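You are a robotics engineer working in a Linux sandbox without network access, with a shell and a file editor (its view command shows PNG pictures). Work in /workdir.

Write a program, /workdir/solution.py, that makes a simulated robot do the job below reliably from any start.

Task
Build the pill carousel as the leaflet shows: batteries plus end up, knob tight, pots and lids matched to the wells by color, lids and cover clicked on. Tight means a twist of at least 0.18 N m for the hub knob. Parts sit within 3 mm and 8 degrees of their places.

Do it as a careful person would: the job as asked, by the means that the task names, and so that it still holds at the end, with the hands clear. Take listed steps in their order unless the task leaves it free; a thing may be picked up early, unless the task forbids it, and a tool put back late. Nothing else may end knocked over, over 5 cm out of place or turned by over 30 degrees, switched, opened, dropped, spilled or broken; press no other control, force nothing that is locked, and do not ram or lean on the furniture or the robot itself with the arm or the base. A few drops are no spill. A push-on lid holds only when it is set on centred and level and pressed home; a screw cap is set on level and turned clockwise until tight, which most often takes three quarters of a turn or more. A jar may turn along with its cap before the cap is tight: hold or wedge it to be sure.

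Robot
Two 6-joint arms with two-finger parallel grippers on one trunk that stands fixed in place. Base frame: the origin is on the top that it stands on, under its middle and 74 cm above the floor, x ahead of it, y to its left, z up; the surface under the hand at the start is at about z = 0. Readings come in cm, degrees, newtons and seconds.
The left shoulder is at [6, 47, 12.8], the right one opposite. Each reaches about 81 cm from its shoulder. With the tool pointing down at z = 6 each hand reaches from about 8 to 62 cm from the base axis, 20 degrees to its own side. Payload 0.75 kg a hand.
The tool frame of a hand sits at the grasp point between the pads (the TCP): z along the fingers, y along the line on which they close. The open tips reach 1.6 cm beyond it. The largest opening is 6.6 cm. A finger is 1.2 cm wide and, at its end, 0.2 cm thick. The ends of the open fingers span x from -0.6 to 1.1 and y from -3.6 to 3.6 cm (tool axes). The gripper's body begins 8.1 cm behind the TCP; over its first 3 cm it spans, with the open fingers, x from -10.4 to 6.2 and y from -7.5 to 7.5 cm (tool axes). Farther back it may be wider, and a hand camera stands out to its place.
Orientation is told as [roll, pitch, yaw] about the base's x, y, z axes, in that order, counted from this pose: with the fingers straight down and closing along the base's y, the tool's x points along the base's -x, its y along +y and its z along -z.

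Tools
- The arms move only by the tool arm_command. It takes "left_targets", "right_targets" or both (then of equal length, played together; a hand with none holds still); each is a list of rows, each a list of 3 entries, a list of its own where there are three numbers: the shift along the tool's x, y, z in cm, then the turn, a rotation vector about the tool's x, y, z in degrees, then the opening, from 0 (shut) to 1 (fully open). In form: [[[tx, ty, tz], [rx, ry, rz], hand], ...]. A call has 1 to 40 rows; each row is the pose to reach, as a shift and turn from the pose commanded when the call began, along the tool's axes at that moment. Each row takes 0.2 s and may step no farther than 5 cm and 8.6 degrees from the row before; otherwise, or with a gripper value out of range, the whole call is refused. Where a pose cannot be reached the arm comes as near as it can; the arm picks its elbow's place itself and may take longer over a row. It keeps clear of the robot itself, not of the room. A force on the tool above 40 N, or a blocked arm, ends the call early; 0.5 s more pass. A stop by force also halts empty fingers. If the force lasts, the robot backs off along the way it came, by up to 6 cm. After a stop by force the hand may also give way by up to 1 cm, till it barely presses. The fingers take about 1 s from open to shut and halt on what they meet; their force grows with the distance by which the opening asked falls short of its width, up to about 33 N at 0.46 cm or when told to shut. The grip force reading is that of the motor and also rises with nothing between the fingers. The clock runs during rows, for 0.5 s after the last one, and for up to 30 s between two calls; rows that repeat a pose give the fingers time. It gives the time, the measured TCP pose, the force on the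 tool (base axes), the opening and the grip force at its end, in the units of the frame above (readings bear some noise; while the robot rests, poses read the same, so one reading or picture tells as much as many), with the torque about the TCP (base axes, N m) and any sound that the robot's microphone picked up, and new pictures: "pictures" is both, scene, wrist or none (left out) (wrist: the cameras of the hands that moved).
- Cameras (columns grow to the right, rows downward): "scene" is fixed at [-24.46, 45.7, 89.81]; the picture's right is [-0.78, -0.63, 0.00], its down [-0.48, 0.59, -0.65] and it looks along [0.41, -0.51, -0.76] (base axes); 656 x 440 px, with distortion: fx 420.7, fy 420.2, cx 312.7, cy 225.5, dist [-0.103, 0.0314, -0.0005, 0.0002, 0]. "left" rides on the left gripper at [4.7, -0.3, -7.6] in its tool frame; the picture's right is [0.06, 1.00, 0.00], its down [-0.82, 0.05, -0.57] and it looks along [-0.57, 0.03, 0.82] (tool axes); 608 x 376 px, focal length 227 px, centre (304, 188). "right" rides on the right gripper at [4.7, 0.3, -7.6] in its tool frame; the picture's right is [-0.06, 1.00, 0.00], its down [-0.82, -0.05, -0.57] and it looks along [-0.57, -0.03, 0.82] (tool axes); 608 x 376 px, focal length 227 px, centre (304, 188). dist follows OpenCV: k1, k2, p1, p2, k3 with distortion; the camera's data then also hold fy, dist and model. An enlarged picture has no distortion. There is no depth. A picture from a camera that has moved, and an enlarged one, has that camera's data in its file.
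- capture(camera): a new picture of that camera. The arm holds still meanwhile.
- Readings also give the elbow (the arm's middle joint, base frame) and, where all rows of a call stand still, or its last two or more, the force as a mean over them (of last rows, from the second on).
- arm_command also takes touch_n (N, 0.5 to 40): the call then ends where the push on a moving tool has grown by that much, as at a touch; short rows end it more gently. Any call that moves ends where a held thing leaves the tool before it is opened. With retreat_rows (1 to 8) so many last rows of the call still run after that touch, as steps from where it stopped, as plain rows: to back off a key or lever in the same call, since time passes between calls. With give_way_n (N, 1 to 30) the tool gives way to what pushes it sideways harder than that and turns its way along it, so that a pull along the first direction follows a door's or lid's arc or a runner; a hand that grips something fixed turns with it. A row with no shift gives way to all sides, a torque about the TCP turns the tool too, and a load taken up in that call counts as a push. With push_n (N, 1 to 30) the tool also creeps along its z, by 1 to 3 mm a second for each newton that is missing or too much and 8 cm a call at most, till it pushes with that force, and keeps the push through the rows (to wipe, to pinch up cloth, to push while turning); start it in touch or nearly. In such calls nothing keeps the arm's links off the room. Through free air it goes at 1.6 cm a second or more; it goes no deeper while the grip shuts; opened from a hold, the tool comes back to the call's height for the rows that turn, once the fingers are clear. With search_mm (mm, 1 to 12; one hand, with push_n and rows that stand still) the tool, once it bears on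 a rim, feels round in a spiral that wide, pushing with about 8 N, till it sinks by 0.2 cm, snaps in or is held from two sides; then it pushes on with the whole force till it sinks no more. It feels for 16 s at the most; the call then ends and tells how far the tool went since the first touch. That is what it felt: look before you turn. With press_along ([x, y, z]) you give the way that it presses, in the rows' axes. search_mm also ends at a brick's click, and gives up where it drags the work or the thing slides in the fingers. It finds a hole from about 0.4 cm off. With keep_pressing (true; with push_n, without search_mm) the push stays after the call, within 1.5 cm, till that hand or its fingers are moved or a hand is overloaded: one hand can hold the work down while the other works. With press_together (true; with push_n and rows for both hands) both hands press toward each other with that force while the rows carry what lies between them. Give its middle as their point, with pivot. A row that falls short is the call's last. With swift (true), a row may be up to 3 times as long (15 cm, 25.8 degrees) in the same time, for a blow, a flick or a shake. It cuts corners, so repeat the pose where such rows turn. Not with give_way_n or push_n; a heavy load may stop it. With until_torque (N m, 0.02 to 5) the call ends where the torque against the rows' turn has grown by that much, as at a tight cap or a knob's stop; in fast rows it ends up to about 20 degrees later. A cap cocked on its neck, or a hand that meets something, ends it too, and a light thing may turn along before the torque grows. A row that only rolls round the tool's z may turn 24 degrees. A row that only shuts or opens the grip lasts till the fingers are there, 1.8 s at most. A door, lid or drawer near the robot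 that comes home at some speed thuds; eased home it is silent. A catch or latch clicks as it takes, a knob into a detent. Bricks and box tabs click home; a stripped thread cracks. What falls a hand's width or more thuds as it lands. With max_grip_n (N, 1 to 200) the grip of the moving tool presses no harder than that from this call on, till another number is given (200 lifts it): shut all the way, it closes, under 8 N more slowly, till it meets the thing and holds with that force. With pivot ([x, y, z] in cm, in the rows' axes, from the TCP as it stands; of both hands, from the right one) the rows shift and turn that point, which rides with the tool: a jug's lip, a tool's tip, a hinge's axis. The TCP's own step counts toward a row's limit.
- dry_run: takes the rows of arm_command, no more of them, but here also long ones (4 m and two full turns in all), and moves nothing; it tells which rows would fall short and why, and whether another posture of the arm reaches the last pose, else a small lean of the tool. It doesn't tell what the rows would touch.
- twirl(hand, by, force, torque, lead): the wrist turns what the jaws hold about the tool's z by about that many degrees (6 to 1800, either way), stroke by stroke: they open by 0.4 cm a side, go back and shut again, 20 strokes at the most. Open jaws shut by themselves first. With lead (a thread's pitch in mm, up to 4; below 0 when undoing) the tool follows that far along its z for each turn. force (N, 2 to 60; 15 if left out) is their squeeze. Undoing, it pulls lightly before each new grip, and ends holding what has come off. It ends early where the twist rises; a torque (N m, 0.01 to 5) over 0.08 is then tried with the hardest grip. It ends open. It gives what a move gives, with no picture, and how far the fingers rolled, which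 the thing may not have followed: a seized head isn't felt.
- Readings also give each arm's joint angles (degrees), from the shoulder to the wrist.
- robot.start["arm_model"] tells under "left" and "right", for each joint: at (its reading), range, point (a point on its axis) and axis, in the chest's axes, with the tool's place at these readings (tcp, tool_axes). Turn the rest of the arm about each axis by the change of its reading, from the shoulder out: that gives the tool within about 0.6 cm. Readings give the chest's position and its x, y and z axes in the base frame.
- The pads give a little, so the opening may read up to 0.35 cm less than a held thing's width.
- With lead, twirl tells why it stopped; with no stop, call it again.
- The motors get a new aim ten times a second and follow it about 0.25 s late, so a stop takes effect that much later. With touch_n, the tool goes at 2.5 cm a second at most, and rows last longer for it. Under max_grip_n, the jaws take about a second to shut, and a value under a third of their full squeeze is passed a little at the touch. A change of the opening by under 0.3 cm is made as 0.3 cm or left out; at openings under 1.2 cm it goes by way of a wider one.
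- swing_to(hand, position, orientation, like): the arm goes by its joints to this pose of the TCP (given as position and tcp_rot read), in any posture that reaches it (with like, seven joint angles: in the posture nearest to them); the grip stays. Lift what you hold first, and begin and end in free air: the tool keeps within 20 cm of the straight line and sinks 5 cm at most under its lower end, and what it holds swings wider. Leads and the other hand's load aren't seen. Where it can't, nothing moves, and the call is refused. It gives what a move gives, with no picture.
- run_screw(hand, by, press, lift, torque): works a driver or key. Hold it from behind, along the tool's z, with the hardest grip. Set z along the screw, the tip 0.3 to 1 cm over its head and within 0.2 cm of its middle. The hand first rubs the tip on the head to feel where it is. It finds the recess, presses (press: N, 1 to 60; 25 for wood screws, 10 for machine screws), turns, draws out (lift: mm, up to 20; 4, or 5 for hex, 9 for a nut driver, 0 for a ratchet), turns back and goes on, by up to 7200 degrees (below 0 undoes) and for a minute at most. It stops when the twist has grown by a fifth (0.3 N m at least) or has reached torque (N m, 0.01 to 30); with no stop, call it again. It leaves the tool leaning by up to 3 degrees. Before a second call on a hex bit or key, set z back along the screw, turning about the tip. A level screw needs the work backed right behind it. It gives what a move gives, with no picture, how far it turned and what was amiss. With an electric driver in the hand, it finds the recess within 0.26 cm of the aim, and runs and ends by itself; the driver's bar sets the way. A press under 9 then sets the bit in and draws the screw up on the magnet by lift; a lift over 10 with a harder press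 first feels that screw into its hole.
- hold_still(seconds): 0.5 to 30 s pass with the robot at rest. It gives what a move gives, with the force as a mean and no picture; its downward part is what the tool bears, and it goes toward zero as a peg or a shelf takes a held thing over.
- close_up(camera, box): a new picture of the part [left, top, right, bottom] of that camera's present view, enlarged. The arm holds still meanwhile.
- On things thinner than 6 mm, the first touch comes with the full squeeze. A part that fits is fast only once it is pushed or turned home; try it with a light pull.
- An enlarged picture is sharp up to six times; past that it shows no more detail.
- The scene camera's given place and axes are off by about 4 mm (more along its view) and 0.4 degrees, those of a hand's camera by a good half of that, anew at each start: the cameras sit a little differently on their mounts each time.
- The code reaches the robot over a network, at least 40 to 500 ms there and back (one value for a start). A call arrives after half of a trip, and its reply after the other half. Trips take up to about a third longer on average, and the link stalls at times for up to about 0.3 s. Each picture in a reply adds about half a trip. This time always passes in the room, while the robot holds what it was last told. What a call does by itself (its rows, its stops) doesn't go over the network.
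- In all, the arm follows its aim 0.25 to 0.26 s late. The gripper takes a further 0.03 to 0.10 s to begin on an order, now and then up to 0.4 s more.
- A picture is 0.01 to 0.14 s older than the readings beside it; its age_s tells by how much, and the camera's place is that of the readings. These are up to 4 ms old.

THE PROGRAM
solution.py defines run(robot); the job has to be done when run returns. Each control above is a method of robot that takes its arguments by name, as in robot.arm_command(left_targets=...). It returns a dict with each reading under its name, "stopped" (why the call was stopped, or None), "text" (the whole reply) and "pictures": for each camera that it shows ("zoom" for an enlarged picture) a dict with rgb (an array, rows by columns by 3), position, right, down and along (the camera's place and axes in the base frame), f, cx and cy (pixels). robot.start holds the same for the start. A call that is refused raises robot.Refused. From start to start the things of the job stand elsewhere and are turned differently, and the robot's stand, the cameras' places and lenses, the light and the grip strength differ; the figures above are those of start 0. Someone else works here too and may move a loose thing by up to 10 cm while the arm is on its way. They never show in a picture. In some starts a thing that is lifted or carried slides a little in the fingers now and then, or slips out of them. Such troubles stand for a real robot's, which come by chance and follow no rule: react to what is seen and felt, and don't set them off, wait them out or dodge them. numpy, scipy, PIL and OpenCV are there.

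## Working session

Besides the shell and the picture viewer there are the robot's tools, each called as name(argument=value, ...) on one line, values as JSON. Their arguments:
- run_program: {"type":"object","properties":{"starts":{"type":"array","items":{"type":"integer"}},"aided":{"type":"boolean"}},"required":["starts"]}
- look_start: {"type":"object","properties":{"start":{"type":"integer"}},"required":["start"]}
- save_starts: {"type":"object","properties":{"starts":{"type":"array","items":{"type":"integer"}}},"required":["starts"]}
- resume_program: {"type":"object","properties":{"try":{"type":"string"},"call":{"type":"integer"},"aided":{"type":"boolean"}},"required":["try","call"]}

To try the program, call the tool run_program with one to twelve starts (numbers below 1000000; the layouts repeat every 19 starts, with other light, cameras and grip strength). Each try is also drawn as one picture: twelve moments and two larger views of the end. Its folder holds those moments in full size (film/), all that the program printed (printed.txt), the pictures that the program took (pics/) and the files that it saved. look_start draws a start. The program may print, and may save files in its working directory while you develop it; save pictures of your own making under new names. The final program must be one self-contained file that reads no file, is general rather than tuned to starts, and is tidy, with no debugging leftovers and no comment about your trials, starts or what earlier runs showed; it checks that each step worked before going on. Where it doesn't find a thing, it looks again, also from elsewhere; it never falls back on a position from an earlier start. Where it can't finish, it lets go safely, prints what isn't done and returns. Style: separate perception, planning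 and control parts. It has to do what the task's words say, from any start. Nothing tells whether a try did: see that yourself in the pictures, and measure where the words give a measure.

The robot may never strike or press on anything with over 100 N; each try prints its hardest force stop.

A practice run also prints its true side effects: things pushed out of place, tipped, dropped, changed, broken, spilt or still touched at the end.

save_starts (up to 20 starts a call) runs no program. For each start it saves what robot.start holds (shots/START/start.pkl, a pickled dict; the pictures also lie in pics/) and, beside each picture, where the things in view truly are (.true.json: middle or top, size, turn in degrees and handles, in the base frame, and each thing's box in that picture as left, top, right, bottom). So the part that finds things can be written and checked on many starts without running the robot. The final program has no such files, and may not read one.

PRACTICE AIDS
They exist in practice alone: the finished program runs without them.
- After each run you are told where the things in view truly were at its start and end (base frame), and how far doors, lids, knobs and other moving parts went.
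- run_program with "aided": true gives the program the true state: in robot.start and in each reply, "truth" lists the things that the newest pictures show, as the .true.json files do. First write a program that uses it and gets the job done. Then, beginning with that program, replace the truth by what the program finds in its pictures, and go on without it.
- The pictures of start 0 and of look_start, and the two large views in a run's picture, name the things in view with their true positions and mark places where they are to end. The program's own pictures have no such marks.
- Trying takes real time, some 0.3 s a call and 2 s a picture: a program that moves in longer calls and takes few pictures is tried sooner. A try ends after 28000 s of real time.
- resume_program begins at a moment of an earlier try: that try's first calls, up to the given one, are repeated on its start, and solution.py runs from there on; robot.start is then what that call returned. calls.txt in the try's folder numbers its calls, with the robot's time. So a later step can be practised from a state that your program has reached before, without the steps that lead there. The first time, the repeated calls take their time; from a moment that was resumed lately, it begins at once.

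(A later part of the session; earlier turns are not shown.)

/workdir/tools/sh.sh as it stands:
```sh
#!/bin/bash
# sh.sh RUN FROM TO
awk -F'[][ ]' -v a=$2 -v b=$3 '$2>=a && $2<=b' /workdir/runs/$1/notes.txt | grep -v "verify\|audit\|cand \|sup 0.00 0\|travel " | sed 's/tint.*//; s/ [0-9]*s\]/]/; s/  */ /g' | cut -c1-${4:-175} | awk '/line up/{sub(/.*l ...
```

```bash
cd /workdir && cat src/g_plan.py src/h_control.py
```

```text
# ======================================================================================
# Planning: which hand takes a part, how it is turned, and which way it goes.
# ======================================================================================

PRECISE_STRETCH, FULL_STRETCH = 58.6, 59.8
LEANS, ODD_LEANS, STEEP_LEANS = (0, 10, 20, 28, -10), (36, -20, -30), (36, 45, 53, 60, -30, -38)
RELAY_COST = 3.0
PLAY = (0.9, 0.6, 0.35)


@dataclass(frozen=True)
class Way:
    """How a part is held: by which hand, at what lean, and how far beside and above the usual place."""
    hand: str
    lean: float = 0.0
    beside: float = 0.0
    above: float = 0.0

    @property
    def cost(self):
        return abs(self.lean) / 10 + (self.lean < 0) + abs(self.beside) / 3 + 2 * self.above


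@dataclass
class Grasp:
    """One end of a move: the tool's pose, and how far each finger stands off the part while open."""
    cost: float = math.inf
    tool: np.ndarray = None
    play: float = 0.0


@dataclass
class Move:
    """`stop` is a resting pose on the way to the seat, or None if the move ends there."""
    hand: str = ''
    take: Grasp = None
    leave: Grasp = None
    stop: np.ndarray = None
    cost: float = math.inf


def bearing(hand, frame):
    return heading(frame[:3, 3] - shoulder(hand))


def tool_yaw(tool):
    return heading(tool[:3, 1]) - 90


def lean_of(tool):
    return math.degrees(math.atan2(-tool[2, 0], -tool[2, 2]))


def twist_of(hand, tool):
    return wrap(tool_yaw(tool) - bearing(hand, tool))


def around(hand, radius, angle, z, lean=0.0):
    """A tool pose that points away from the shoulder; positive angles are on the arm's outer side."""
    angle *= SIDES[hand]
    return pose(pointing(angle, lean), [*(shoulder(hand)[:2] + radius * spin(2, angle)[:2, 0]), z])


def within_reach(hand, tool):
    wrist = tool[:3, 3] - HAND * tool[:3, 2] - shoulder(hand)
    excess = math.hypot(*wrist[:2]) - math.sqrt(max(FULL_STRETCH ** 2 - wrist[2] ** 2, 0))
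    return shifted(tool, -max(excess, 0) * unit(wrist * [1, 1, 0]))


def grip_pose(kind, point, yaw, way):
    """The tool's pose with the fingertips' pads at this point."""
    axes = pointing(yaw, way.lean)
    pads = [0 if kind is KNOB else 0.2, 0, TIP - 0.15 - 0.5 * math.sin(math.radians(abs(way.lean)))]
    return pose(axes, point + spin(2, yaw) @ [way.beside, 0, way.above] - axes @ pads)


def grip_point(kind, frame):
    if is_lying(frame):
        return carry(frame, [0, 0, 0.62 * kind.height]) + max(1.15 - kind.radius, 0) * UP
    return carry(frame, [0, 0, kind.height - kind.bite + 0.15])


def cheapest(options):
    return min(options, key=lambda option: option.cost)


def outline(kind):
    """Points on a part's outside."""
    if kind is COVER:
        return np.array(list(itertools.product((-2.36, 0, 2.36), np.linspace(-4.36, 4.36, 5), (0, 4.47))))
    top = WELL_RIM if kind is WHEEL else kind.height
    return np.r_[circle(kind.radius, 0, count=int(8 + 4 * kind.radius)), circle(kind.radius, top, count=12), [[0, 0, 0]]]


class Planner:
    """`failed` holds the grasps that have been tried in vain since the last one that worked."""

    def __init__(self, world):
        self.world, self.failed = world, []

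    def obstacles(self, near, within, but=()):
        return [(FIXTURES, UPRIGHT), *self.world.solids(near, within, but)]

    @staticmethod
    def room(points, obstacles):
        """How far each point is from the table and the obstacles."""
        room = points[:, 2].copy()
        for shape, frame in obstacles:
            room = np.minimum(room, shape.distances(carry(inverse(frame), points)))
        return room

    def grasp_at(self, hand, kind, tool, obstacles):
        """What it costs to bring the hand down to this pose and to open or shut it there."""
        raised = shifted(tool, 3 * UP)
        joints = joints_for(hand, tool)
        if stretch(hand, raised) > PRECISE_STRETCH or (np.abs(joints - JOINT_RANGE.mean(1)) > np.ptp(JOINT_RANGE, axis=1) / 2 - 8).any():
            return Grasp()
        cramp = max(18 - np.linalg.norm((tool[:3, 3] - HAND * tool[:3, 2] - shoulder(hand))[:2]), 0)
        strain = max(stretch(hand, raised) - 54, 0) ** 2 / 20 + cramp ** 2 / 20 + abs(twist_of(hand, tool)) / 150
        strain += 6 * sum(distance(tool, other) < 1 and angle_apart(tool, other) < 12 for other in self.failed)
        best = Grasp()
        for play in PLAY:
            points, needs = hand_points(min(kind.width + 2 * play, WIDEST))
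            low = carry(tool, points)
            spare = self.room(np.r_[low, low + 6 * UP], obstacles) - np.tile(needs, 2)
            spare[:len(low)] += (low[:, 2] < 0.6) * 0.3
            berth = self.berth(hand, tool, points)
            cost = strain + PLAY[0] - play + 4 * max(0.5 - spare.min(), 0) + 4 * max(1.2 - berth, 0)
            if spare.min() > 0 and berth > -0.7 and cost < best.cost:
                best = Grasp(cost, tool, play)
            if (spare.min() > 0.5 and berth > 1.2) or spare.min() < -0.8:
                break
        return best

    def berth(self, hand, tool, points):
        """How far these points of a hand stay from the space about the arm's foot that the robot refuses to enter."""
        if distance(tool, pose(None, shoulder(hand))) > 28:
            return math.inf
        return KEEP_OUT.distances(carry(tool_at(hand, self.world.belief.read_joints(hand, tool)), points)).min()

    def grasps(self, part, frame, way):
        """The grasps of a part at this pose, by their yaw relative to it."""
        obstacles = self.obstacles(frame[:3, 3], 16, [part])
        yaws = (0, 180) if is_lying(frame) else (90, 270) if part.kind is COVER else range(0, 360, 15)
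        point = grip_point(part.kind, frame)
        return [self.grasp_at(way.hand, part.kind, grip_pose(part.kind, point, yaw_of(frame) + yaw, way), obstacles) for yaw in yaws]

    def release(self, hand, part, held, goal):
        """The cheapest way to leave a part, held as it is, at its goal."""
        obstacles = self.obstacles(goal[:3, 3], 16, [part])
        step = 360 if part.kind is WHEEL or is_lying(goal) else part.kind.period or 15
        return cheapest(self.grasp_at(hand, part.kind, spun(goal, yaw) @ inverse(held), obstacles) for yaw in np.arange(0, 360, step))

    @staticmethod
    def pair(kind, way, takes, leaves):
        """The cheapest move from these grasps at its two ends; the wheel must be held the same way at both."""
        pairs = zip(takes, leaves) if kind is WHEEL else [(cheapest(takes), cheapest(leaves))]
        return cheapest(Move(way.hand, take, leave, None, take.cost + leave.cost + way.cost) for take, leave in pairs)

    def aside(self, hand, part, held, attitude, take=Grasp(0.0)):
        """The cheapest move that leaves a part, held so, on the free table; if it lies, then with its foot outward."""
        best = Move()
        for spot in self.free_spots(part, hand, count=12):
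            rest = (spun(spot, 90) if is_lying(attitude) else spot) @ attitude
            leave = self.release(hand, part, held, rest)
            best = cheapest([best, Move(hand, take, leave, rest, take.cost + leave.cost + RELAY_COST * is_lying(rest))])
            if leave.cost < 1:
                break
        return best

    def onward(self, hand, part, held, goal, regrip):
        """The move for a part that is in the hand already: to its goal if that can be, else to where it can be gripped anew."""
        askew = part.kind is KNOB and (angle_between(held[:3, 2], -UP) > 4 or abs(held[0, 3]) > 0.5)
        leave = Grasp() if regrip or askew else self.release(hand, part, held, goal)
        if leave.cost < math.inf and angle_between(leave.tool[:3, 2], -UP) < 35 and lean_of(leave.tool) > -15:
            return Move(hand, Grasp(0.0), leave, None, leave.cost)
        return cheapest(self.aside(hand, part, held, attitude) for attitude in part.kind.attitudes)

    def righting(self, part):
        """The next move that gets a lying part on its foot; it may first have to be laid where the hand has room to lean."""
        start = self.world.pose_of(part)
        for attitude, leans in ((UPRIGHT, STEEP_LEANS), (part.kind.lying, {*LEANS, *ODD_LEANS, *STEEP_LEANS})):
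            takes = sorted(((take.cost, hand, take) for hand in SIDES for lean in leans
                            for take in self.grasps(part, start, Way(hand, lean)) if take.cost < math.inf), key=lambda option: option[0])
            best = cheapest([Move(), *(self.aside(hand, part, inverse(take.tool) @ start, attitude, take) for _, hand, take in takes[:6])])
            if best.cost < math.inf:
                break
        return best

    def move(self, part, goal):
        """The next move that brings a part toward its goal, by way of a free spot if that is better."""
        kind, start = part.kind, self.world.pose_of(part)
        if is_lying(start):
            return self.righting(part)
        direct = [Way(hand, lean) for hand in SIDES for lean in ((0,) if kind is KNOB else LEANS)]
        makeshift = itertools.product(SIDES, LEANS + ODD_LEANS, *(((0, -2.8, 2.8), (0, 0.9)) if kind is COVER else ()))
        takes = {way: self.grasps(part, start, way) for way in itertools.starmap(Way, makeshift)}
        leaves = {way: self.grasps(part, goal, way) for way in direct}
        best = cheapest(self.pair(kind, way, takes[way], leaves[way]) for way in direct)
        first, second = (min(ends, key=lambda way: cheapest(ends[way]).cost + way.cost) for ends in (takes, leaves))
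        least = cheapest(takes[first]).cost + first.cost + cheapest(leaves[second]).cost + second.cost
        for spot in self.free_spots(part, first.hand, second.hand) if least + RELAY_COST < best.cost else ():
            move = self.pair(kind, first, takes[first], self.grasps(part, spot, first))
            onward = self.pair(kind, second, self.grasps(part, spot, second), leaves[second])
            if move.cost + onward.cost + RELAY_COST < best.cost:
                best = Move(move.hand, move.take, move.leave, spot, move.cost + onward.cost + RELAY_COST)
        return best

    def handle(self, lids):
        """The hand, its pose and the lid by which the wheel is turned most easily."""
        options = []
        for hand, lid, lean in itertools.product(SIDES, lids, LEANS):
            frame = self.world.pose_of(lid)
            tool = pose(pointing(bearing(hand, frame), lean))
            tool = shifted(tool, carry(frame, [0, 0, LID.height]) - carry(tool, lowest_tip(tool)))
            if self.room(carry(tool, hand_points(0)[0]), self.obstacles(frame[:3, 3], 16, lid.stack)).min() > 0.2:
                options.append((max(stretch(hand, tool) - 50, 0) + abs(lean) / 5, hand, tool, lid))
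        return min(options, key=lambda option: option[0])[1:]

    def free_spots(self, part, *hands, count=6):
        """Resting poses on the free table that these hands reach with ease, the best first."""
        grid = np.array([(x, y, 0) for x in np.arange(6, 50, 1.5) for y in np.arange(-45, 46, 1.5)])
        room = self.world.room_at(grid, [part]) - part.kind.radius
        spans = np.array([np.linalg.norm(grid[:, :2] - shoulder(hand)[:2], axis=1) for hand in hands])
        high = self.room(grid + 9 * UP, self.obstacles(grid.mean(0), 70, [part]))
        merit = (np.minimum(room, 4) + 0.3 * np.minimum(high, 8) - 0.5 * np.maximum(spans - 49, 0).sum(0) - 0.3 * np.maximum(22 - spans, 0).sum(0)
                 - 0.02 * np.linalg.norm(grid - self.world.pose_of(part)[:3, 3], axis=1))
        spots = []
        for k in np.argsort(-merit):
            if room[k] > 1.2 and len(spots) < count and all(np.linalg.norm(grid[k] - spot[:3, 3]) > 4 for spot in spots):
                spots.append(standing(*grid[k], 0.5 * (bearing(hands[0], pose(None, grid[k])) + bearing(hands[-1], pose(None, grid[k]))) + 90))
        return spots

    @staticmethod
    def viewpoints(middle):
        """Hands and their poses for looking at a place from two sides, and then at the table around it, the nearest first."""
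        grid = sorted((np.array(place, float) for place in itertools.product((10, 26, 42, 58), range(-63, 64, 18))),
                      key=lambda place: np.linalg.norm(place - middle))
        for place, twist in [(middle, 0), (middle, 70), (middle, -70)] + [(place, 0) for place in grid]:
            hand = 'left' if place[1] > 0 else 'right'
            away = place - shoulder(hand)[:2]
            if np.linalg.norm(away) > 8:
                yaw, reach = heading(away) + twist, np.linalg.norm(away)
                axes = pointing(yaw, np.clip(1.5 * (reach - 50), 0, 18) * (twist == 0))
                spot = shoulder(hand)[:2] + unit(away) * np.clip(reach - 4 * (twist == 0), 17, 48)
                yield hand, pose(axes, [*spot, 17])

    def route(self, hand, start, goal, gap, load=None):
        """Tool poses from start to goal that keep the hand, and the points of its load, clear of everything."""
        points, needs = hand_points(gap)
        if load is not None:
            points, needs = np.r_[points, load], np.r_[needs, np.full(len(load), 0.1)]
        obstacles = [(KEEP_OUT, UPRIGHT), *self.obstacles((start[:3, 3] + goal[:3, 3]) / 2, distance(start, goal) / 2 + 30)]
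        best = (-math.inf, None)
        for lift, bow in itertools.product((0, 2, 4, 6, 8, 11, 14, 18, 22), (0, None, 0.25, -0.25)):
            path = self.arch(hand, start, goal, min(start[2, 3], goal[2, 3]) + lift, bow)
            spare = (self.room(np.vstack([carry(tool, points) for tool in path]), obstacles).reshape(len(path), -1) - needs).min(1)
            gone = np.r_[0, np.cumsum(np.linalg.norm(np.diff([tool[:3, 3] for tool in path], axis=0), axis=1))]
            wanted = np.minimum(1.6, np.minimum(spare[0] + 0.15 * gone, spare[-1] + 0.15 * (gone[-1] - gone)))
            cramped = max(0, 15 - min(distance(tool, pose(None, shoulder(hand))) for tool in path[len(path) // 3:-len(path) // 3]))
            merit = (spare - wanted).min() - 0.1 * cramped
            if merit > best[0] + 0.05:
                best = (merit, path)
            if merit > -0.1:
                break
        if best[0] < -0.1: note('   tight route', best[0])  #dev
        return best[1]

    @staticmethod
    def arch(hand, start, goal, height, bow):
        """A path that rises to a height, crosses and comes down; it bulges by `bow` times its length, or curves about the shoulder."""
        ends, foot = np.array([start[:3, 3], goal[:3, 3]]), shoulder(hand) * [1, 1, 0]
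        radii = np.linalg.norm(ends[:, :2] - foot[:2], axis=1)
        bearings, twists = [bearing(hand, tool) for tool in (start, goal)], [twist_of(hand, tool) for tool in (start, goal)]
        leans = [turn_vector(spin(2, -tool_yaw(tool)) @ tool[:3, :3] @ TOOL_DOWN) for tool in (start, goal)]
        span = max(distance(start, goal), abs(twists[1] - twists[0]) / 5, np.linalg.norm(leans[1] - leans[0]) / 4, 1.0)
        path = []
        for t in np.linspace(0, 1, int(span / 1.5) + 2):
            straight = ends[0] + t * (ends[1] - ends[0])
            curved = foot + np.interp(t, (0, 1), radii) * spin(2, np.interp(t, (0, 1), bearings))[:, 0]
            place = curved if bow is None else straight + bow * math.sin(math.pi * t) * np.cross(UP, ends[1] - ends[0])
            yaw = heading(place - foot) + np.interp(t, (0, 1), twists)
            axes = spin(2, yaw) @ turn(leans[0] + t * (leans[1] - leans[0])) @ TOOL_DOWN
            path.append(pose(axes, [*place[:2], max(height, min(ends[:, 2]) if height > min(ends[:, 2]) else straight[2])]))
        for k, tool in enumerate(path):
            along = span * k / (len(path) - 1)
            tool[2, 3] = max(tool[2, 3], start[2, 3] - 0.7 * along, goal[2, 3] - 0.7 * (span - along))
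        path = [start, *steps_between(start, path[0], 1.5), *path[1:], *steps_between(path[-1], goal, 1.5)]
        return [start, *(within_reach(hand, tool) for tool in path[1:-1]), goal]


# ======================================================================================
# Control: moving an arm with soft, sticky joints to where it is truly wanted.
# ======================================================================================

STIFFNESS = np.radians([43, 265, 227, 37, 37, 22])
SHOULDER_JOINT, WRIST_JOINTS = 1, [3, 4]


class Mishap(Exception):
    """Something went otherwise than planned; the step can be tried again."""


class Link:
    """The line to the robot; it keeps the latest readings and the sounds heard."""

    def __init__(self, robot):
        self.robot, self.readings, self.sounds = robot, robot.start, ''

    def call(self, name, **arguments):
        try:
            reply = getattr(self.robot, name)(**arguments)
        except self.robot.Refused as refusal:
            raise Mishap(f'refused: {refusal}') from refusal
        if 'left_position' in reply:
            self.readings = reply
        self.sounds += ''.join(re.findall(r'heard:.*', reply['text']))
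        return reply

    def heard_click(self):
        return bool(re.search('snap|click', self.sounds))


class Arm:
    """`aim` is the commanded pose, `read` the one that the motors tell and `tool` the true one.

    A joint rests anywhere in a band about its aim plus its sag. To turn it, the aim leads by the band's half
    width; to keep it still, the aim goes to the band's middle. Rows only tell changes of the aim, so their
    small errors add up: `drift` counts the calls since the aim was last set outright.
    """

    def __init__(self, link, belief, hand):
        self.link, self.belief, self.hand = link, belief, hand
        self.aim, self.drift, self.opening, self.bias = self.read, math.inf, WIDEST, np.zeros(6)

    def reading(self, name):
        return self.link.readings[f'{self.hand}_{name}']

    @property
    def read(self):
        return pose(Rotation.from_euler('xyz', self.reading('tcp_rot'), degrees=True).as_matrix() @ TOOL_DOWN,
                    self.reading('position'))

    @property
    def joints(self):
        return joints_for(self.hand, self.read)

    @property
    def tool(self):
        return self.belief.true_tool(self.hand, self.read)

    @property
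    def gap(self):
        return self.reading('finger_gap')

    def still(self, joints):
        """The aim at which the joints rest at these angles."""
        return joints - 0.46 * gravity_load(self.hand, joints) - self.bias

    def band(self, joints):
        return 0.22 + 0.245 * np.abs(gravity_load(self.hand, joints))

    def take_charge(self):
        """In free air, tell the arm outright to be where it is, so that its aim is known."""
        aim = tool_at(self.hand, self.still(self.joints))
        self.link.call('swing_to', hand=self.hand, position=aim[:3, 3].tolist(), like=self.reading('joint angles'),
                       orientation=Rotation.from_matrix(aim[:3, :3] @ TOOL_DOWN).as_euler('xyz', degrees=True).tolist())
        self.aim, self.drift = aim, 0

    def targets(self, rows):
        return {f'{self.hand}_targets': [[shift.tolist(), vector.tolist(), min(self.opening / WIDEST, 1.0)] for shift, vector in rows]}

    def reaches(self, tool):
        """Whether the robot would let the hand go straight to this pose."""
        move = inverse(self.aim) @ tool_at(self.hand, self.still(self.belief.read_joints(self.hand, tool)))
        return 'fall short' not in self.link.call('dry_run', **self.targets([(move[:3, 3], turn_vector(move[:3, :3]))]))['text']

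    def send(self, rows, end, **options):
        """One call with these shifts and turns, which leave the aim at the pose `end`."""
        reply = self.link.call('arm_command', **self.targets(rows), **options)
        if reply['stopped'] or 'out of reach' in reply['text']:
            self.aim, self.drift = tool_at(self.hand, self.still(self.joints)), math.inf
            raise Mishap(reply['stopped'] or f'the {self.hand} arm fell short')
        self.aim, self.drift = end, self.drift + 1

    def play(self, aims, **options):
        """Send aims that are given as joint angles."""
        poses = []
        for joints in aims:
            poses += steps_between(poses[-1] if poses else self.aim, tool_at(self.hand, joints), 4.8, 8.4)
        while poses:
            rows = [(move[:3, 3], turn_vector(move[:3, :3])) for move in inverse(self.aim) @ np.array(poses[:40])]
            rows = list(itertools.takewhile(lambda row: np.linalg.norm(row[1]) < 165, rows))
            self.send(rows, poses[len(rows) - 1], **options)
            poses = poses[len(rows):]

    def lead(self, path, **options):
        """Bring the joints through these angles and keep them at the last ones."""
        path = np.array([self.joints, *path])
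        ahead, behind = (np.clip(np.arange(1, len(path)) + k, 0, len(path) - 1) for k in (1, -3))
        ways = np.clip((path[ahead] - path[behind]) / 0.15, -1, 1)
        aims = [self.still(joints) + way * self.band(joints) for joints, way in zip(path[1:], ways)]
        self.play([*aims, aims[-1], aims[-1], self.still(path[-1])], **options)
        return self.joints - path[-1]

    def follow(self, tools, **options):
        return self.lead([self.belief.read_joints(self.hand, tool) for tool in tools], **options)

    def slide(self, *goals, pace=0.6):
        """Go straight from pose to pose."""
        self.follow([tool for a, b in zip([self.tool, *goals], goals) for tool in steps_between(a, b, pace)])
        note('   slide off', self.tool[:3, 3] - goals[-1][:3, 3], 'F', self.reading('contact_force'))  #dev

    def travel(self, path, pace):
        """Follow a path through free air at up to `pace` cm a row, starting and ending gently."""
        lengths = [max(np.linalg.norm(b[:3, 3] - a[:3, 3]), pace * angle_apart(a, b) / 7.5, 1e-6) for a, b in zip(path, path[1:])]
        marks, tools, gone = np.r_[0, np.cumsum(lengths)], [], 0.0
        while gone < marks[-1]:
            gone = min(marks[-1], gone + min(pace, 0.8 + 0.5 * gone, 0.5 + 0.35 * (marks[-1] - gone)))
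            k = min(np.searchsorted(marks, gone, side='right'), len(path) - 1)
            tools.append(between(path[k - 1], path[k], (gone - marks[k - 1]) / lengths[k - 1]))
        miss = self.follow(tools)
        note('   travel', self.hand, 'miss', miss, 'bias', self.bias)  #dev
        if self.drift < math.inf:
            self.bias += 0.15 * np.clip(miss, -0.5, 0.5) * [0, 1, 1, 0, 1, 0]
        if self.drift > 10:
            with contextlib.suppress(Mishap):
                self.take_charge()

    def point_at(self, joints, point):
        """Where a point of the tool truly is when the motors tell these angles."""
        return carry(tool_at(self.hand, joints + self.belief.joint_error(self.hand, joints)), point)

    def dipped(self, joints, point, z):
        """The angles after the shoulder alone has brought a point of the tool to this height."""
        joints = joints.copy()
        for _ in range(2):
            now = self.point_at(joints, point)
            joints[SHOULDER_JOINT] += math.degrees((now[2] - z) / np.linalg.norm((now - shoulder(self.hand))[:2]))
        return joints

    def dip(self, point, z):
        """Raise or lower a point of the tool by the shoulder alone, which hardly lets it stray sideways."""
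        start, goal = self.joints, self.dipped(self.joints, point, z)
        lead = np.sign(goal - start) * self.band(goal)
        aims = np.tile(joints_for(self.hand, self.aim), (7, 1))
        moving = [self.still(start + share * (goal - start)) + lead for share in (0, 0.35, 0.7, 1, 1, 1)]
        aims[:, SHOULDER_JOINT] = np.array([*moving, self.still(goal)])[:, SHOULDER_JOINT]
        self.play(aims)
        note('   dip', 'moved', self.joints - goal)  #dev

    def line_up(self, point, target, tolerance, tries=6):
        """Turn the wrist until a dip would bring a point of the tool to the target; tells how far off it stays."""
        for attempt in range(tries + 1):
            joints = self.joints
            there = self.dipped(joints, point, target[2])
            miss = (self.point_at(there, point) - target)[:2]
            note('   line up', attempt, miss)  #dev
            if np.linalg.norm(miss) < tolerance * (1 + 0.12 * attempt) or attempt == tries:
                return float(np.linalg.norm(miss))
            reach = np.array([self.point_at(self.dipped(there + step, point, target[2]), point) - self.point_at(there, point)
                              for step in np.eye(6)[WRIST_JOINTS]])[:, :2].T
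            change = np.zeros(6)
            change[WRIST_JOINTS] = -np.linalg.solve(reach, miss)
            change[WRIST_JOINTS] *= np.abs(change[WRIST_JOINTS]) * np.linalg.norm(reach, axis=0) > 0.5 * tolerance
            self.shake(joints + change, np.sign(change))

    def shake(self, joints, ways):
        """Rock the chosen joints about these angles, ever less, so that they stick in the band's middle."""
        middle = np.where(ways, self.still(joints), joints_for(self.hand, self.aim))
        self.play([middle + ways * swing for swing in (0.9, -0.9, 0.8, -0.7, 0.6, -0.5, 0.4, -0.3, 0)])

    def press(self, point, force):
        """Bear straight down on what a point of the tool rests on."""
        joints = self.joints
        sink = np.array([self.point_at(joints - step / 2, point)[2] - self.point_at(joints + step / 2, point)[2] for step in np.eye(6)])
        bend = force * np.degrees(sink) / 100 / STIFFNESS
        start, goal = joints_for(self.hand, self.aim), self.still(joints) + bend + np.clip(bend / 0.3, -1, 1) * self.band(joints)
        self.play([start + share * (goal - start) for share in (0.35, 0.7, 1, 1)])
        note('   press', force, 'z', self.point_at(self.joints, point), 'F', self.reading('contact_force'), self.link.sounds)  #dev

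    def lower_until_touch(self):
        with contextlib.suppress(Mishap):
            self.follow(steps_between(self.tool, shifted(self.tool, (TIP - self.tool[2, 3]) * UP), 0.5), touch_n=12)

    def relax(self):
        self.play([self.still(self.joints)] * 2)

    def set_fingers(self, opening, **options):
        self.opening = opening
        self.send([np.zeros((2, 3))], self.aim, **options)

    def roll(self, angle, pace, **options):
        """Turn the hand about its own axis, clockwise as seen from behind it."""
        vectors = np.outer(np.linspace(0, angle, math.ceil(abs(angle) / pace) + 1)[1:], UP)
        self.send([(np.zeros(3), vector) for vector in vectors], self.aim @ pose(turn(vectors[-1])), **options)
```

```bash
cd /workdir && tools/sh.sh 028_start110 170 300 200
```

```text
[170 p50] in hand wheel sup 0.59 879 firm pos [0.28 0.02 3.47] moved [0.01 0.02 0.05] [ 0.2 -0.04 -0.07] 
[171 p50] slide off [-0. -0.04 -0.04] F [0.7, -1.8, -2.4]
[172 p51] in hand wheel sup 0.60 879 firm pos [0.28 0.02 3.47] moved [0.01 0.02 0.05] [ 0.18 -0.04 -0.08] 
      LU  0 [-0.01 -0.05]
[173 p51] dip moved [-0.02 0.16 -0. -0.05 0.05 -0.01]
[173 p51] ENTRY wheel 0.55 -0.67 [30.34 12.69 5.33] F [-0.3, 1.6, -3.0] stretch 45.67 
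[174 p51] slide off [-0.01 0.05 0.09] F [-0.5, 1.7, -1.0]
[174 p51] HOME wheel [-0.01 0.06 -0.11]
[177 p51] slide off [ 0.05 -0.05 -0.02] F [0.6, -1.3, -1.5]
[178 p52] observe base left sup 0.66 193 miss [ 0.02 -0.04 0.05] [ 0.22 0.6 -0.77] sur 0.68 now [ 30.4 12.59 -90.04] 
[178 p52] observe bushing left sup 0.82 31 miss [-0.05 -0.06 -0.04] [-0.75 0.3 -0. ] sur 0.43 now [ 0.03 0.02 104.79] 
[178 p52] seated wheel sup 0.65 1640 True [-0.01 -0.02 -0.13] 0.19
[178 p52] FITTED wheel [-0.06 -0.04 -0. ] 0.06
[178 p52] CHECKPOINT 178 knob
[178 p52] MOVE knob left cost 5.15 lean -0.00 twist -3.66 -5.35 play 0.90 0.90 stop None
[181 p53] observe knob left sup 0.62 94 miss [-0.02 -0.03 -0.08] [-0.12 0.36 -0. ] sur 0.39 now [19.27 40.39 -0.05] 
[183 p53] slide off [ 0.03 -0.01 -0.07] F [2.3, 1.0, 1.2]
      LU  0 [ 0.09 -0.03]
[184 p53] MISHAP the left arm fell short 
[185 p53] slide off [-0.31 0.1 -0.18] F [-1.8, 3.2, -0.3]
[185 p53] MOVE knob left cost 7.33 lean -0.00 twist 11.41 -5.35 play 0.90 0.90 stop None
[188 p54] observe knob left sup 0.62 95 miss [ 0.04 0.02 -0.08] [-0.26 0.25 0. ] sur 0.38 now [19.3 40.42 -0.02] 
[190 p54] slide off [-0.1 0.01 -0.08] F [4.2, 0.2, -2.3]
      LU  0 [-0.06 -0.01]
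[191 p54] MISHAP the left arm fell short 
[192 p54] slide off [-0.13 0.12 -0.11] F [1.9, -1.5, -0.7]
[192 p54] MOVE knob left cost 7.57 lean -20.00 twist -3.57 0.00 play 0.90 0.90 stop [25.5 36. ]
[195 p55] observe knob left sup 0.73 54 miss [-0.07 -0.01 0.28] [ 0. -0.15 0. ] sur 1.13 now [19.25 40.4 -0.02] 
[197 p55] slide off [ 0.15 -0.01 -0.03] F [3.2, -1.2, -2.5]
      LU  0 [ 0.17 -0.02] 1 [ 0.06 -0.02]
[199 p55] slide off [ 0.01 -0.04 -0.08] F [-0.6, 0.2, -3.6]
[200 p55] gripped knob gap 3.15 29.60 off [ 0.04 -0.05 -0.09]
[202 p56] in hand knob sup 0.58 138 firm pos [-0.05 0.02 1.73] moved [ 0.04 0.02 -0.1 ] [-0.09 -0.19 -0.03] 
[203 p56] slide off [-0.01 -0.04 0.23] F [0.6, -0.8, 3.1]
[206 p56] slide off [ 0.05 -0.02 0.11] F [-1.1, 1.2, 0.0]
[206 p56] MOVE knob left cost 0.04 lean -0.00 twist 0.08 -5.35 play 0.90 0.90 stop None
[208 p57] observe knob left sup 0.63 95 miss [ 0.11 -0.03 -0.11] [-0.19 0.35 -0. ] sur 0.55 now [25.58 35.93 0.51] 
[210 p57] slide off [0.08 0.05 0.04] F [0.7, 0.9, -1.4]
      LU  0 [0.07 0.05]
[211 p57] slide off [-0.1 0.16 0.07] F [-1.4, 2.0, -2.3]
[212 p57] gripped knob gap 3.15 29.40 off [-0.12 0.14 0.08]
[215 p58] in hand knob sup 0.49 154 firm pos [-0.23 0.03 2.22] moved [-0.06 0.03 0.05] [ 0.05 0.19 -0.01] 
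[215 p58] observe wheel left sup 0.47 761 miss [ 0.01 -0.03 -0.16] [-0.28 0.42 -0.27] sur 3.49 now [-0.06 -0.04 -0.1 ] 
[216 p58] slide off [-0.17 0.1 -0.04] F [1.8, -3.9, -0.7]
[217 p59] in hand knob sup 0.51 175 firm pos [-0.25 0.03 2.21] moved [-0.05 0.03 0.04] [-0.02 0.23 0. ] 
[217 p59] observe wheel left sup 0.44 543 miss [ 0.02 -0.01 -0.13] [0.46 0.2 0.16] sur 2.84 now [-0.06 -0.04 -0.01] 
      LU  0 [-0.19 0.1 ] 1 [ 0.04 -0.02]
[219 p59] dip moved [ 0.04 -0.53 -0.01 -0.07 -0.24 0.06]
[219 p59] ENTRY knob 0.55 -0.15 [30.47 12.47 6.85] F [-0.1, -0.2, 0.9] stretch 44.81 
[219 p59] CHECKPOINT 219 knob down
[220 p59] press 2 z [30.47 12.48 6.85] F [1.5, -0.9, 3.4] 
[221 p59] stroke z [30.21 12.64 6.79] [-0.41, -0.04, 0.2] 3.17
[225 p59] slide off [-0.15 0.1 0.05] F [0.0, -0.5, -1.2]
[227 p59] stroke z [29.93 12.76 6.79] [0.0, 0.17, 0.18] 3.31
[231 p59] slide off [-0.08 0. 0.12] F [-1.5, 2.8, -1.4]
[233 p59] stroke z [30.1 12.72 6.72] [0.14, 0.16, 0.17] 3.20
[237 p59] slide off [-0.01 0. 0.03] F [1.2, -1.5, -2.5]
[239 p59] stroke z [30.05 12.72 6.52] [0.19, 0.14, 0.17] 3.30
[243 p59] slide off [-0.06 0.02 -0.01] F [-2.0, 2.5, -2.0]
[245 p59] stroke z [30.13 12.71 6.41] [0.06, -0.06, 0.17] 3.22
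[249 p59] slide off [ 0.01 0.08 -0.12] F [2.1, -3.6, -1.4]
[251 p59] stroke z [30.15 12.7 6.2 ] [0.1, 0.14, 0.19] 3.22
[255 p59] slide off [ 0.06 -0.05 0.06] F [2.3, -3.2, -0.3]
[257 p59] stroke z [30.23 12.7 6.24] [0.15, 0.03, 0.09] 3.24
[261 p59] slide off [-0.02 0.08 -0.07] F [-0.6, 1.0, -1.8]
[263 p59] STOPPED stopped in row 13 (left hand): the torque grew by the amount asked; the commanded pose is now the measured one
[265 p59] nip [-0.02, -0.26, 0.43] 1.91 3.15 
[266 p59] nip [0.03, 0.06, 0.28] 1.33 3.07 
[267 p59] nip [0.13, 0.14, 0.26] 1.67 3.04 
[268 p59] nip [-0.01, 0.06, 0.34] 1.63 3.02 
[269 p59] nip [0.01, 0.03, 0.4] 1.68 3.00 
[270 p59] nip [0.09, 0.09, 0.46] 1.92 2.99 
[271 p59] nip [0.23, 0.18, 0.33] 1.75 2.96 
[272 p59] nip [0.14, 0.16, 0.08] 1.25 2.92 
[273 p59] nip [0.15, 0.22, 0.51] 2.18 2.92 
[274 p59] nip [0.15, 0.23, 0.1] 2.02 2.90 
[275 p59] nip [0.15, 0.0, 0.4] 1.99 2.87 
[276 p59] nip [0.31, 0.2, 0.01] 1.01 2.72 
[277 p59] nip [0.25, 0.19, 0.17] 1.08 2.67 
[278 p59] nip [0.2, 0.18, 0.2] 1.40 2.63 
[279 p59] nip [0.22, 0.09, 0.43] 2.04 2.61 
[280 p59] nip [0.15, 0.2, 0.4] 1.68 2.56 
[281 p59] nip [0.14, -0.1, 0.3] 1.60 2.52 
[282 p59] nip [0.12, 0.17, 0.03] 1.21 2.42 
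[283 p59] nip [0.29, 0.17, 0.23] 1.52 2.37 
[284 p59] nip [0.06, -0.11, 0.43] 2.25 2.33 
[285 p59] STOPPED stopped in row 1 (left hand): the held thing left the tool; the commanded pose is now the measured one
[285 p59] MISHAP stopped in row 1 (left hand): the held thing left the tool; the commanded pose is now the measured one 
[288 p59] slide off [ 0.01 0.01 -0.12] F [-2.4, 3.5, -1.9]
[290 p60] observe wheel left sup 0.48 1389 miss [-0.28 0.01 -0.15] [-0.23 0.24 0.62] sur 3.70 now [-0.07 -0.06 0.5 ] 
[290 p60] seated knob sup 0.61 207 True [-0.08 -0.08 -0.59] 0.51
[290 p60] FITTED knob [-0.05 0.07 0.65] -0.00
[290 p60] MOVE knob left cost 0.07 lean -0.00 twist -5.34 -5.21 play 0.90 0.90 stop None
[293 p61] observe knob left sup 0.59 89 miss [-0.09 -0.14 -0.66] [-0.09 -0.03 0.09] sur 2.86 now [-0.06 -0.11 0.06] 
[295 p61] slide off [ 0.05 -0.01 0.13] F [1.6, -1.8, -1.0]
      LU  0 [ 0.05 -0. ]
[296 p61] slide off [ 0.06 -0. -0.01] F [-0.7, 0.4, -1.7]
[297 p61] gripped knob gap 3.15 29.90 off [ 0.02 -0.01 0.02]
[297 p61] CHECKPOINT 297 knob down
[298 p61] press 2 z [30.18 12.67 6.7 ] F [-2.0, 4.1, 1.1] 
[299 p61] STOPPED stopped in row 2 (left hand): the torque grew by the amount asked; the commanded pose is now the measured one
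```

```bash
cd /workdir && tools/sh.sh 028_start110 297 325 200; cat tools/k1.py; cd tools; python k1.py 028 2>&1 | head -40
```

```text
[297 p61] gripped knob gap 3.15 29.90 off [ 0.02 -0.01 0.02]
[297 p61] CHECKPOINT 297 knob down
[298 p61] press 2 z [30.18 12.67 6.7 ] F [-2.0, 4.1, 1.1] 
[299 p61] STOPPED stopped in row 2 (left hand): the torque grew by the amount asked; the commanded pose is now the measured one
[301 p61] nip [0.18, 0.2, 0.54] 2.15 3.16 
[302 p61] nip [0.18, 0.11, 0.66] 2.10 3.17 
[302 p61] HOME knob [-0.17 0.16 0.63]
[304 p61] slide off [ 0.02 0.02 -0.08] F [0.3, 0.4, -0.2]
[304 p61] CHECKPOINT 304 green pot
[304 p61] MOVE green pot right cost 3.16 lean -0.00 twist 5.39 -0.67 play 0.90 0.90 stop [18. 0.]
[308 p62] observe green pot right sup 0.88 139 miss [ 0.01 -0.17 -0.13] [-0.22 0.36 0.01] sur 0.71 now [ 8.63 -19.76 0.14] 
[310 p62] slide off [-0.08 -0.18 -0.07] F [-0.9, -2.0, -1.5]
      LU  0 [-0.08 -0.16]
[311 p62] slide off [-0.03 -0.06 -0.19] F [-1.1, 1.6, -3.5]
[312 p62] gripped green pot gap 3.68 30.00 off [-0.03 -0.06 -0.18]
[314 p63] in hand green pot sup 0.62 268 firm pos [0.18 0.02 3.39] moved [0.07 0.01 0.09] [-0.19 0.66 0.02] 
[315 p63] slide off [0.11 0.04 0.06] F [1.4, 4.3, 0.9]
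[318 p63] slide off [0.01 0. 0.23] F [-0.4, -3.7, -1.3]
[318 p63] MOVE green pot left cost 0.12 lean -0.00 twist 0.61 16.88 play 0.90 0.90 stop None
[321 p64] observe green pot left sup 0.77 138 miss [-0.16 0.36 -0.03] [0.29 0.66 0.01] sur 0.75 now [ 17.99 0.39 -14.91] 
[323 p64] slide off [ 0.1 -0.13 0.12] F [0.1, -1.1, -1.0]
      LU  0 [ 0.1 -0.12]
[324 p64] slide off [0.04 0.17 0.04] F [0.7, 0.2, -1.0]
[325 p64] gripped green pot gap 3.68 30.00 off [0.01 0.21 0.07]
import pickle,re,glob,sys
for d in sorted(sum((glob.glob(f'/workdir/runs/{p}*') for p in sys.argv[1:]),[])):
    log=pickle.load(open(d+'/log.pkl','rb'))
    ks=[i for i,(n,a,r) in enumerate(log) if 'until_torque' in a]
    if not ks: continue
    h='left' if 'left_targets' in log[ks[0]][1] else 'right'
    g=lambda i,k:log[i][2].get(h+'_'+k)
    print('==',d.split('/')[-1],h,'grip',g(ks[0]-1,'finger_force'),'first',g(ks[0]-1,'position'))
    print('   strokes z',[g(i,'position')[2] for i in ks]); print('   gap',[g(i,'finger_gap') for i in ks],'Fz',[g(i,'contact_force')[2] for i in ks],'Tz',[g(i,'ft_torque')[2] for i in ks])
    k=next(i for i in ks if log[i][2].get('stopped'))
    print('   total turn',round(sum(abs(g(i,'joint angles')[-1]-g(i-1,'joint angles')[-1]) for i in ks if i<=k)))
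    print('   after',[(g(i,'ft_torque')[2],g(i,'joint angles')[-1],g(i,'contact_force')[2],g(i,'position')[2],g(i,'finger_gap')) for i in range(k,k+14) if g(i,'position') and g(i,'position')[2]<10])
== 028_start100 right grip 24.7 first [35.96, -8.46, 8.66]
   strokes z [8.58, 8.44, 8.3, 8.29, 8.16, 7.9, 8.23, 7.89]
   gap [3.31, 3.15, 3.31, 3.15, 3.27, 3.23, 3.15, 3.12] Fz [6.0, -0.2, -0.2, -0.1, -1.2, -1.3, 0.1, 6.4] Tz [0.15, 0.11, 0.13, 0.14, 0.14, 0.17, 0.14, -0.48]
   total turn 2157
   after [(-0.48, 26.4, 6.4, 7.89, 3.12), (-0.06, 26.2, 0.2, 7.89, 3.04), (0.34, 27.5, 5.3, 7.89, 3.0), (0.38, 29.4, 6.4, 7.9, 2.96), (0.38, 31.6, 5.3, 7.9, 2.93), (0.44, 33.1, 6.8, 7.9, 2.93), (0.53, 35.3, 3.0, 7.9, 2.93), (-0.3, 34.9, 1.2, 7.9, 2.89), (-0.13, 34.5, 0.2, 7.93, 4.6), (-0.13, -5.6, -0.6, 8.88, 5.51), (-0.01, -5.6, -2.0, 8.86, 5.51)]
== 028_start101 left grip 31.2 first [33.81, 8.92, 8.91]
   strokes z [8.83, 8.84, 8.57, 8.8, 8.42, 8.32, 8.35, 8.22]
   gap [3.27, 3.19, 3.31, 3.19, 3.19, 3.27, 3.19, 3.27] Fz [0.2, -0.4, -0.6, -0.2, 0.2, 0.0, -0.5, 2.6] Tz [0.12, 0.14, 0.15, 0.15, 0.15, 0.15, 0.1, -0.27]
   total turn 2155
   after [(-0.27, -34.0, 2.6, 8.22, 3.27), (0.15, -34.2, -0.6, 8.23, 3.23), (0.26, -35.8, 1.0, 8.23, 3.19), (0.2, -37.8, 1.4, 8.22, 3.19), (0.26, -39.6, 1.6, 8.22, 3.15), (0.25, -41.7, 0.3, 8.22, 3.15), (0.32, -43.9, 0.0, 8.22, 3.15), (0.38, -45.3, 1.0, 8.22, 3.15), (0.29, -47.5, 0.8, 8.22, 3.15), (0.45, -49.2, 1.7, 8.22, 3.15), (0.37, -51.6, 1.4, 8.22, 3.15), (0.48, -53.0, 1.6, 8.22, 3.15), (0.43, -55.0, 3.2, 8.22, 3.15), (0.51, -56.8, 1.7, 8.21, 3.15)]
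== 028_start104 left grip 25.1 first [34.25, 9.5, 9.1]
   strokes z [9.03, 8.97, 8.81, 8.78, 8.73, 8.6, 8.49, 8.5]
   gap [3.3, 3.22, 3.26, 3.3, 3.2, 3.31, 3.17, 3.22] Fz [0.8, -0.6, 0.1, 0.0, -0.1, 0.4, -0.4, 1.1] Tz [0.18, 0.17, 0.16, 0.18, 0.19, 0.18, 0.18, -0.38]
   total turn 2168
   after [(-0.38, -43.9, 1.1, 8.5, 3.22), (0.06, -43.6, -0.8, 8.5, 3.18), (0.47, -44.6, 1.9, 8.5, 3.18), (0.47, -46.8, 2.5, 8.5, 3.18), (0.12, -47.5, 1.5, 8.49, 4.58)]
== 028_start105 left grip 31.3 first [32.64, 3.14, 8.92]
   strokes z [8.85, 8.9, 8.66, 8.61, 8.56, 8.54, 8.15, 8.21]
   gap [3.19, 3.31, 3.17, 3.3, 3.22, 3.22, 3.3, 3.21] Fz [1.6, 0.5, -0.3, -0.5, 0.3, 0.2, -0.1, -0.1] Tz [0.13, 0.14, 0.13, 0.18, 0.14, 0.13, 0.18, -0.46]
   total turn 2161
   after [(-0.46, -35.1, -0.1, 8.21, 3.21), (0.04, -34.9, 0.6, 8.21, 3.17), (0.51, -36.2, -0.4, 8.21, 3.19), (0.55, -38.1, -0.1, 8.21, 3.19), (0.13, -38.6, -1.9, 8.23, 4.58)]
== 028_start106 left grip 33.1 first [32.3, 11.51, 9.06]
   strokes z [8.97, 9.03, 8.94, 8.76, 8.69, 8.51, 8.46, 8.44]
   gap [3.2, 3.3, 3.17, 3.3, 3.2, 3.3, 3.17, 3.2] Fz [-2.8, -0.3, 0.4, 0.7, -0.7, 0.1, -0.5, 1.0] Tz [0.1, 0.16, 0.09, 0.12, 0.19, 0.13, 0.18, -0.24]
   total turn 2174
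   after [(-0.24, -40.9, 1.0, 8.44, 3.2), (0.2, -40.8, 1.1, 8.44, 3.17), (0.54, -42.0, 0.9, 8.44, 3.17), (0.6, -43.9, 1.2, 8.43, 3.17), (0.14, -45.1, 0.8, 8.43, 4.58)]
== 028_start107 left grip 32.5 first [34.02, 9.24, 8.94]
   strokes z [8.86, 8.9, 8.83, 8.61, 8.57, 8.51, 8.18, 8.2]
   gap [3.29, 3.16, 3.22, 3.25, 3.19, 3.25, 3.16, 3.16] Fz [0.7, 0.3, 0.5, 0.3, 0.3, 0.5, -0.3, 2.6] Tz [0.11, 0.15, 0.11, 0.1, 0.09, 0.12, 0.12, -0.39]
   total turn 2171
   after [(-0.39, -49.4, 2.6, 8.2, 3.16), (0.0, -48.9, 2.4, 8.2, 3.13), (0.4, -50.8, 2.1, 8.2, 3.13), (0.47, -52.4, 1.1, 8.2, 3.13), (0.51, -54.3, 0.4, 8.2, 3.13), (0.15, -54.9, -0.5, 8.22, 4.62)]
== 028_start110 left grip 29.7 first [29.73, 13.33, 9.12]
   strokes z [9.06, 9.08, 9.01, 8.81, 8.7, 8.49, 8.52, 8.37, 8.9]
   gap [3.17, 3.31, 3.2, 3.3, 3.22, 3.22, 3.24, 3.19, 3.2] Fz [-2.2, 0.0, 0.0, -0.3, 0.0, 0.2, -0.2, 6.3, 0.6] Tz [0.2, 0.18, 0.17, 0.17, 0.17, 0.19, 0.09, -0.31, -0.21]
   total turn 2174
   after [(-0.31, -55.0, 6.3, 8.37, 3.19), (0.12, -54.9, 3.8, 8.37, 3.15), (0.43, -56.1, 3.7, 8.37, 3.15), (0.28, -58.7, 2.8, 8.35, 3.07), (0.26, -60.4, 2.2, 8.35, 3.04), (0.34, -62.4, 3.6, 8.36, 3.02), (0.4, -64.3, 2.6, 8.36, 3.0), (0.46, -66.0, 4.7, 8.35, 2.99), (0.33, -68.2, 1.6, 8.34, 2.96), (0.08, -70.8, 3.0, 8.35, 2.92), (0.51, -71.9, 2.0, 8.35, 2.92), (0.1, -74.0, 4.3, 8.35, 2.9), (0.4, -76.0, 2.2, 8.35, 2.87), (0.01, -79.0, 4.1, 8.35, 2.72)]
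== 028_start111 left grip 27.1 first [29.35, 15.41, 8.84]
   strokes z [8.77, 8.8, 8.56, 8.52, 8.49, 8.25, 8.2, 8.23]
   gap [3.18, 3.3, 3.18, 3.3, 3.18, 3.3, 3.24, 3.18] Fz [2.5, 0.4, -2.2, 0.1, 0.6, -0.2, 0.2, 0.3] Tz [0.15, 0.13, 0.14, 0.15, 0.15, 0.1, 0.16, -0.32]
   total turn 2153
   after [(-0.32, -33.3, 0.3, 8.23, 3.18), (0.12, -33.2, -0.2, 8.23, 3.15), (0.4, -34.5, -0.2, 8.23, 3.15), (0.43, -36.3, 0.1, 8.23, 3.15), (0.41, -38.1, -0.1, 8.23, 3.15), (0.5, -40.1, 0.7, 8.23, 3.15), (0.54, -42.0, -0.6, 8.23, 3.15), (0.19, -43.2, -0.6, 8.24, 4.65)]
```

```bash
cd /workdir && tools/sh.sh 028_start104 362 395 200; cat tools/sumr.py
```

```text
[362 p70] slide off [-0.17 -0.05 -0.03] F [-2.3, -3.2, -1.2]
[363 p70] gripped pink pot gap 3.66 24.50 off [-0.17 -0.06 -0.01]
[365 p71] in hand pink pot sup 0.65 198 firm pos [ 0.43 -0.13 3.4 ] moved [ 0.05 -0.13 0.02] [ 0.1 0.38 -0.01] 
[365 p71] observe wheel right sup 0.51 525 miss [ 0.03 0.09 -0.01] [ 1.06 -0.43 0. ] sur 2.71 now [ 0.03 -0.01 -1.3 ] 
[366 p71] slide off [ 0.13 -0.21 -0.05] F [1.2, 1.4, -1.3]
[367 p72] in hand pink pot sup 0.64 208 firm pos [ 0.46 -0.12 3.35] moved [ 0.08 -0.11 -0. ] [-0.12 0.73 0.01] 
[367 p72] observe wheel right sup 0.50 368 miss [-0. 0.07 -0.13] [0.67 0.17 0.34] sur 3.15 now [ 0.03 -0.02 -1.17] 
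      LU  0 [ 0.1 -0.27] 1 [0.07 0.11] 2 [-0.02 0.06]
[370 p72] dip moved [ 0.01 -0.29 0.08 -0.18 0. -0.05]
[370 p72] ENTRY pink pot 0.55 -0.31 [30.75 4.14 3.69] F [-3.2, -6.9, -1.7] stretch 55.02 
[371 p72] slide off [-0.01 -0.05 1. ] F [-1.5, -1.9, 7.1]
[371 p72] MISHAP the pink pot does not go home 
[373 p72] slide off [0.03 0.09 0.23] F [5.1, 11.6, 1.1]
[373 p72] MOVE pink pot right cost 0.46 lean 10.50 twist False 9.76 play 0.00 0.90 stop None
[376 p73] in hand pink pot sup 0.64 191 firm pos [ 0.45 -0.13 3.3 ] moved [ 0.06 -0.11 -0.01] [-0.31 0.05 0.01] 
[376 p73] observe wheel right sup 0.53 534 miss [0.01 0.04 0.02] [ 0.94 -0.27 -0.31] sur 2.06 now [ 0.03 -0.02 -1.4 ] 
[377 p73] slide off [ 0.09 -0.17 -0.11] F [-2.4, -5.8, -2.4]
[378 p74] in hand pink pot sup 0.64 203 firm pos [ 0.46 -0.12 3.27] moved [ 0.08 -0.1 -0.02] [-0.43 0.23 0.1 ] 
[378 p74] observe wheel right sup 0.51 367 miss [-0.01 0.01 -0.07] [0.63 0.09 0.21] sur 2.32 now [ 0.03 -0.02 -1.31] 
      LU  0 [ 0.09 -0.18] 1 [0.02 0.03]
[380 p74] dip moved [ 0.04 0.16 0.11 0.07 -0.08 -0. ]
[380 p74] ENTRY pink pot 0.55 -0.77 [30.55 4.11 3.23] F [1.7, 4.1, -1.1] stretch 55.21 
[381 p74] slide off [-0.02 -0.03 0.32] F [2.6, 6.8, 3.6]
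[381 p74] HOME pink pot [-0.01 -0.03 0.12]
[384 p74] slide off [-0.04 -0.04 0.39] F [-3.1, -4.6, -3.0]
[385 p75] observe wheel right sup 0.54 773 miss [ 0. -0. 0.] [ 0.58 -0.26 -0.17] sur 1.47 now [ 0.03 -0.02 -1.46] 
[385 p75] seated pink pot sup 0.73 234 True [-0.04 0.01 0.15] 0.89
[385 p75] FITTED pink pot [-0.05 -0.02 0. ] 105.35
[385 p75] CHECKPOINT 385 purple pot
[385 p75] MOVE purple pot right cost 3.19 lean 10.00 twist -2.71 14.43 play 0.90 0.35 stop None
[387 p76] observe purple pot right sup 0.78 150 miss [ 0.07 -0.02 0.04] [-0.44 0.19 -0. ] sur 0.35 now [ 29.02 -21.75 0.11] 
[389 p76] slide off [-0.02 0.04 -0.01] F [-1.4, -0.2, -0.8]
      LU  0 [-0.02 0.04]
[390 p76] slide off [-0.03 -0.03 -0.11] F [0.3, -0.9, -0.4]
[391 p76] gripped purple pot gap 3.65 24.80 off [ 0.01 0.09 -0.08]
[394 p77] in hand purple pot sup 0.64 188 firm pos [ 0.57 -0.14 3.24] moved [-0.03 -0.13 -0.03] [-0.24 0.37 0.05] 
[394 p77] observe wheel right sup 0.51 408 miss [ 0.02 -0.02 0.23] [ 1.62 -0.21 -0.1 ] sur 2.26 now [ 0.03 -0.02 -1.59] 
[395 p77] slide off [ 0.09 -0.17 0.12] F [0.1, -1.0, -1.0]
"""short account of runs: sumr.py PREFIX..."""
import sys,glob,re,collections
for pre in sys.argv[1:]:
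  for d in sorted(glob.glob(f'/workdir/runs/{pre}*')):
    try: L=open(d+'/notes.txt').read().split('\n')
    except Exception: print(d,'no notes'); continue
    s=int(re.search(r'start(\d+)',d).group(1))
    ev=[l for l in L if re.search(r'MISHAP|SEARCH|STOPPED|REFUSED|Trouble:|Error|LOST \[.+\]|SLID',l) and 'twist' not in l and 'torque' not in l]
    print('==',d.split('/')[-1],'L',s%19,'moves',sum('MOVE' in l for l in L),[l for l in L if 'END' in l][-1:],open(d+'/printed.txt').read().strip()[-200:])
    for l in ev[:24]: print('   ',l[:170])
    if len(ev)>24: print('    ...',len(ev))
    print('   ',[l[l.index('INSPECT'):] for l in L if 'INSPECT' in l][-3:],'nip',max([float(re.findall(r'\[([^\]]*)\]',l)[1].split(',')[2]) for l in L if '  nip ' in l]+[0]),'snaps',sum('press' in l and 'snap' in l for l in L),'forces',collections.Counter(l.split('press ')[1].split()[0] for l in L if '  press ' in l).most_common())
```

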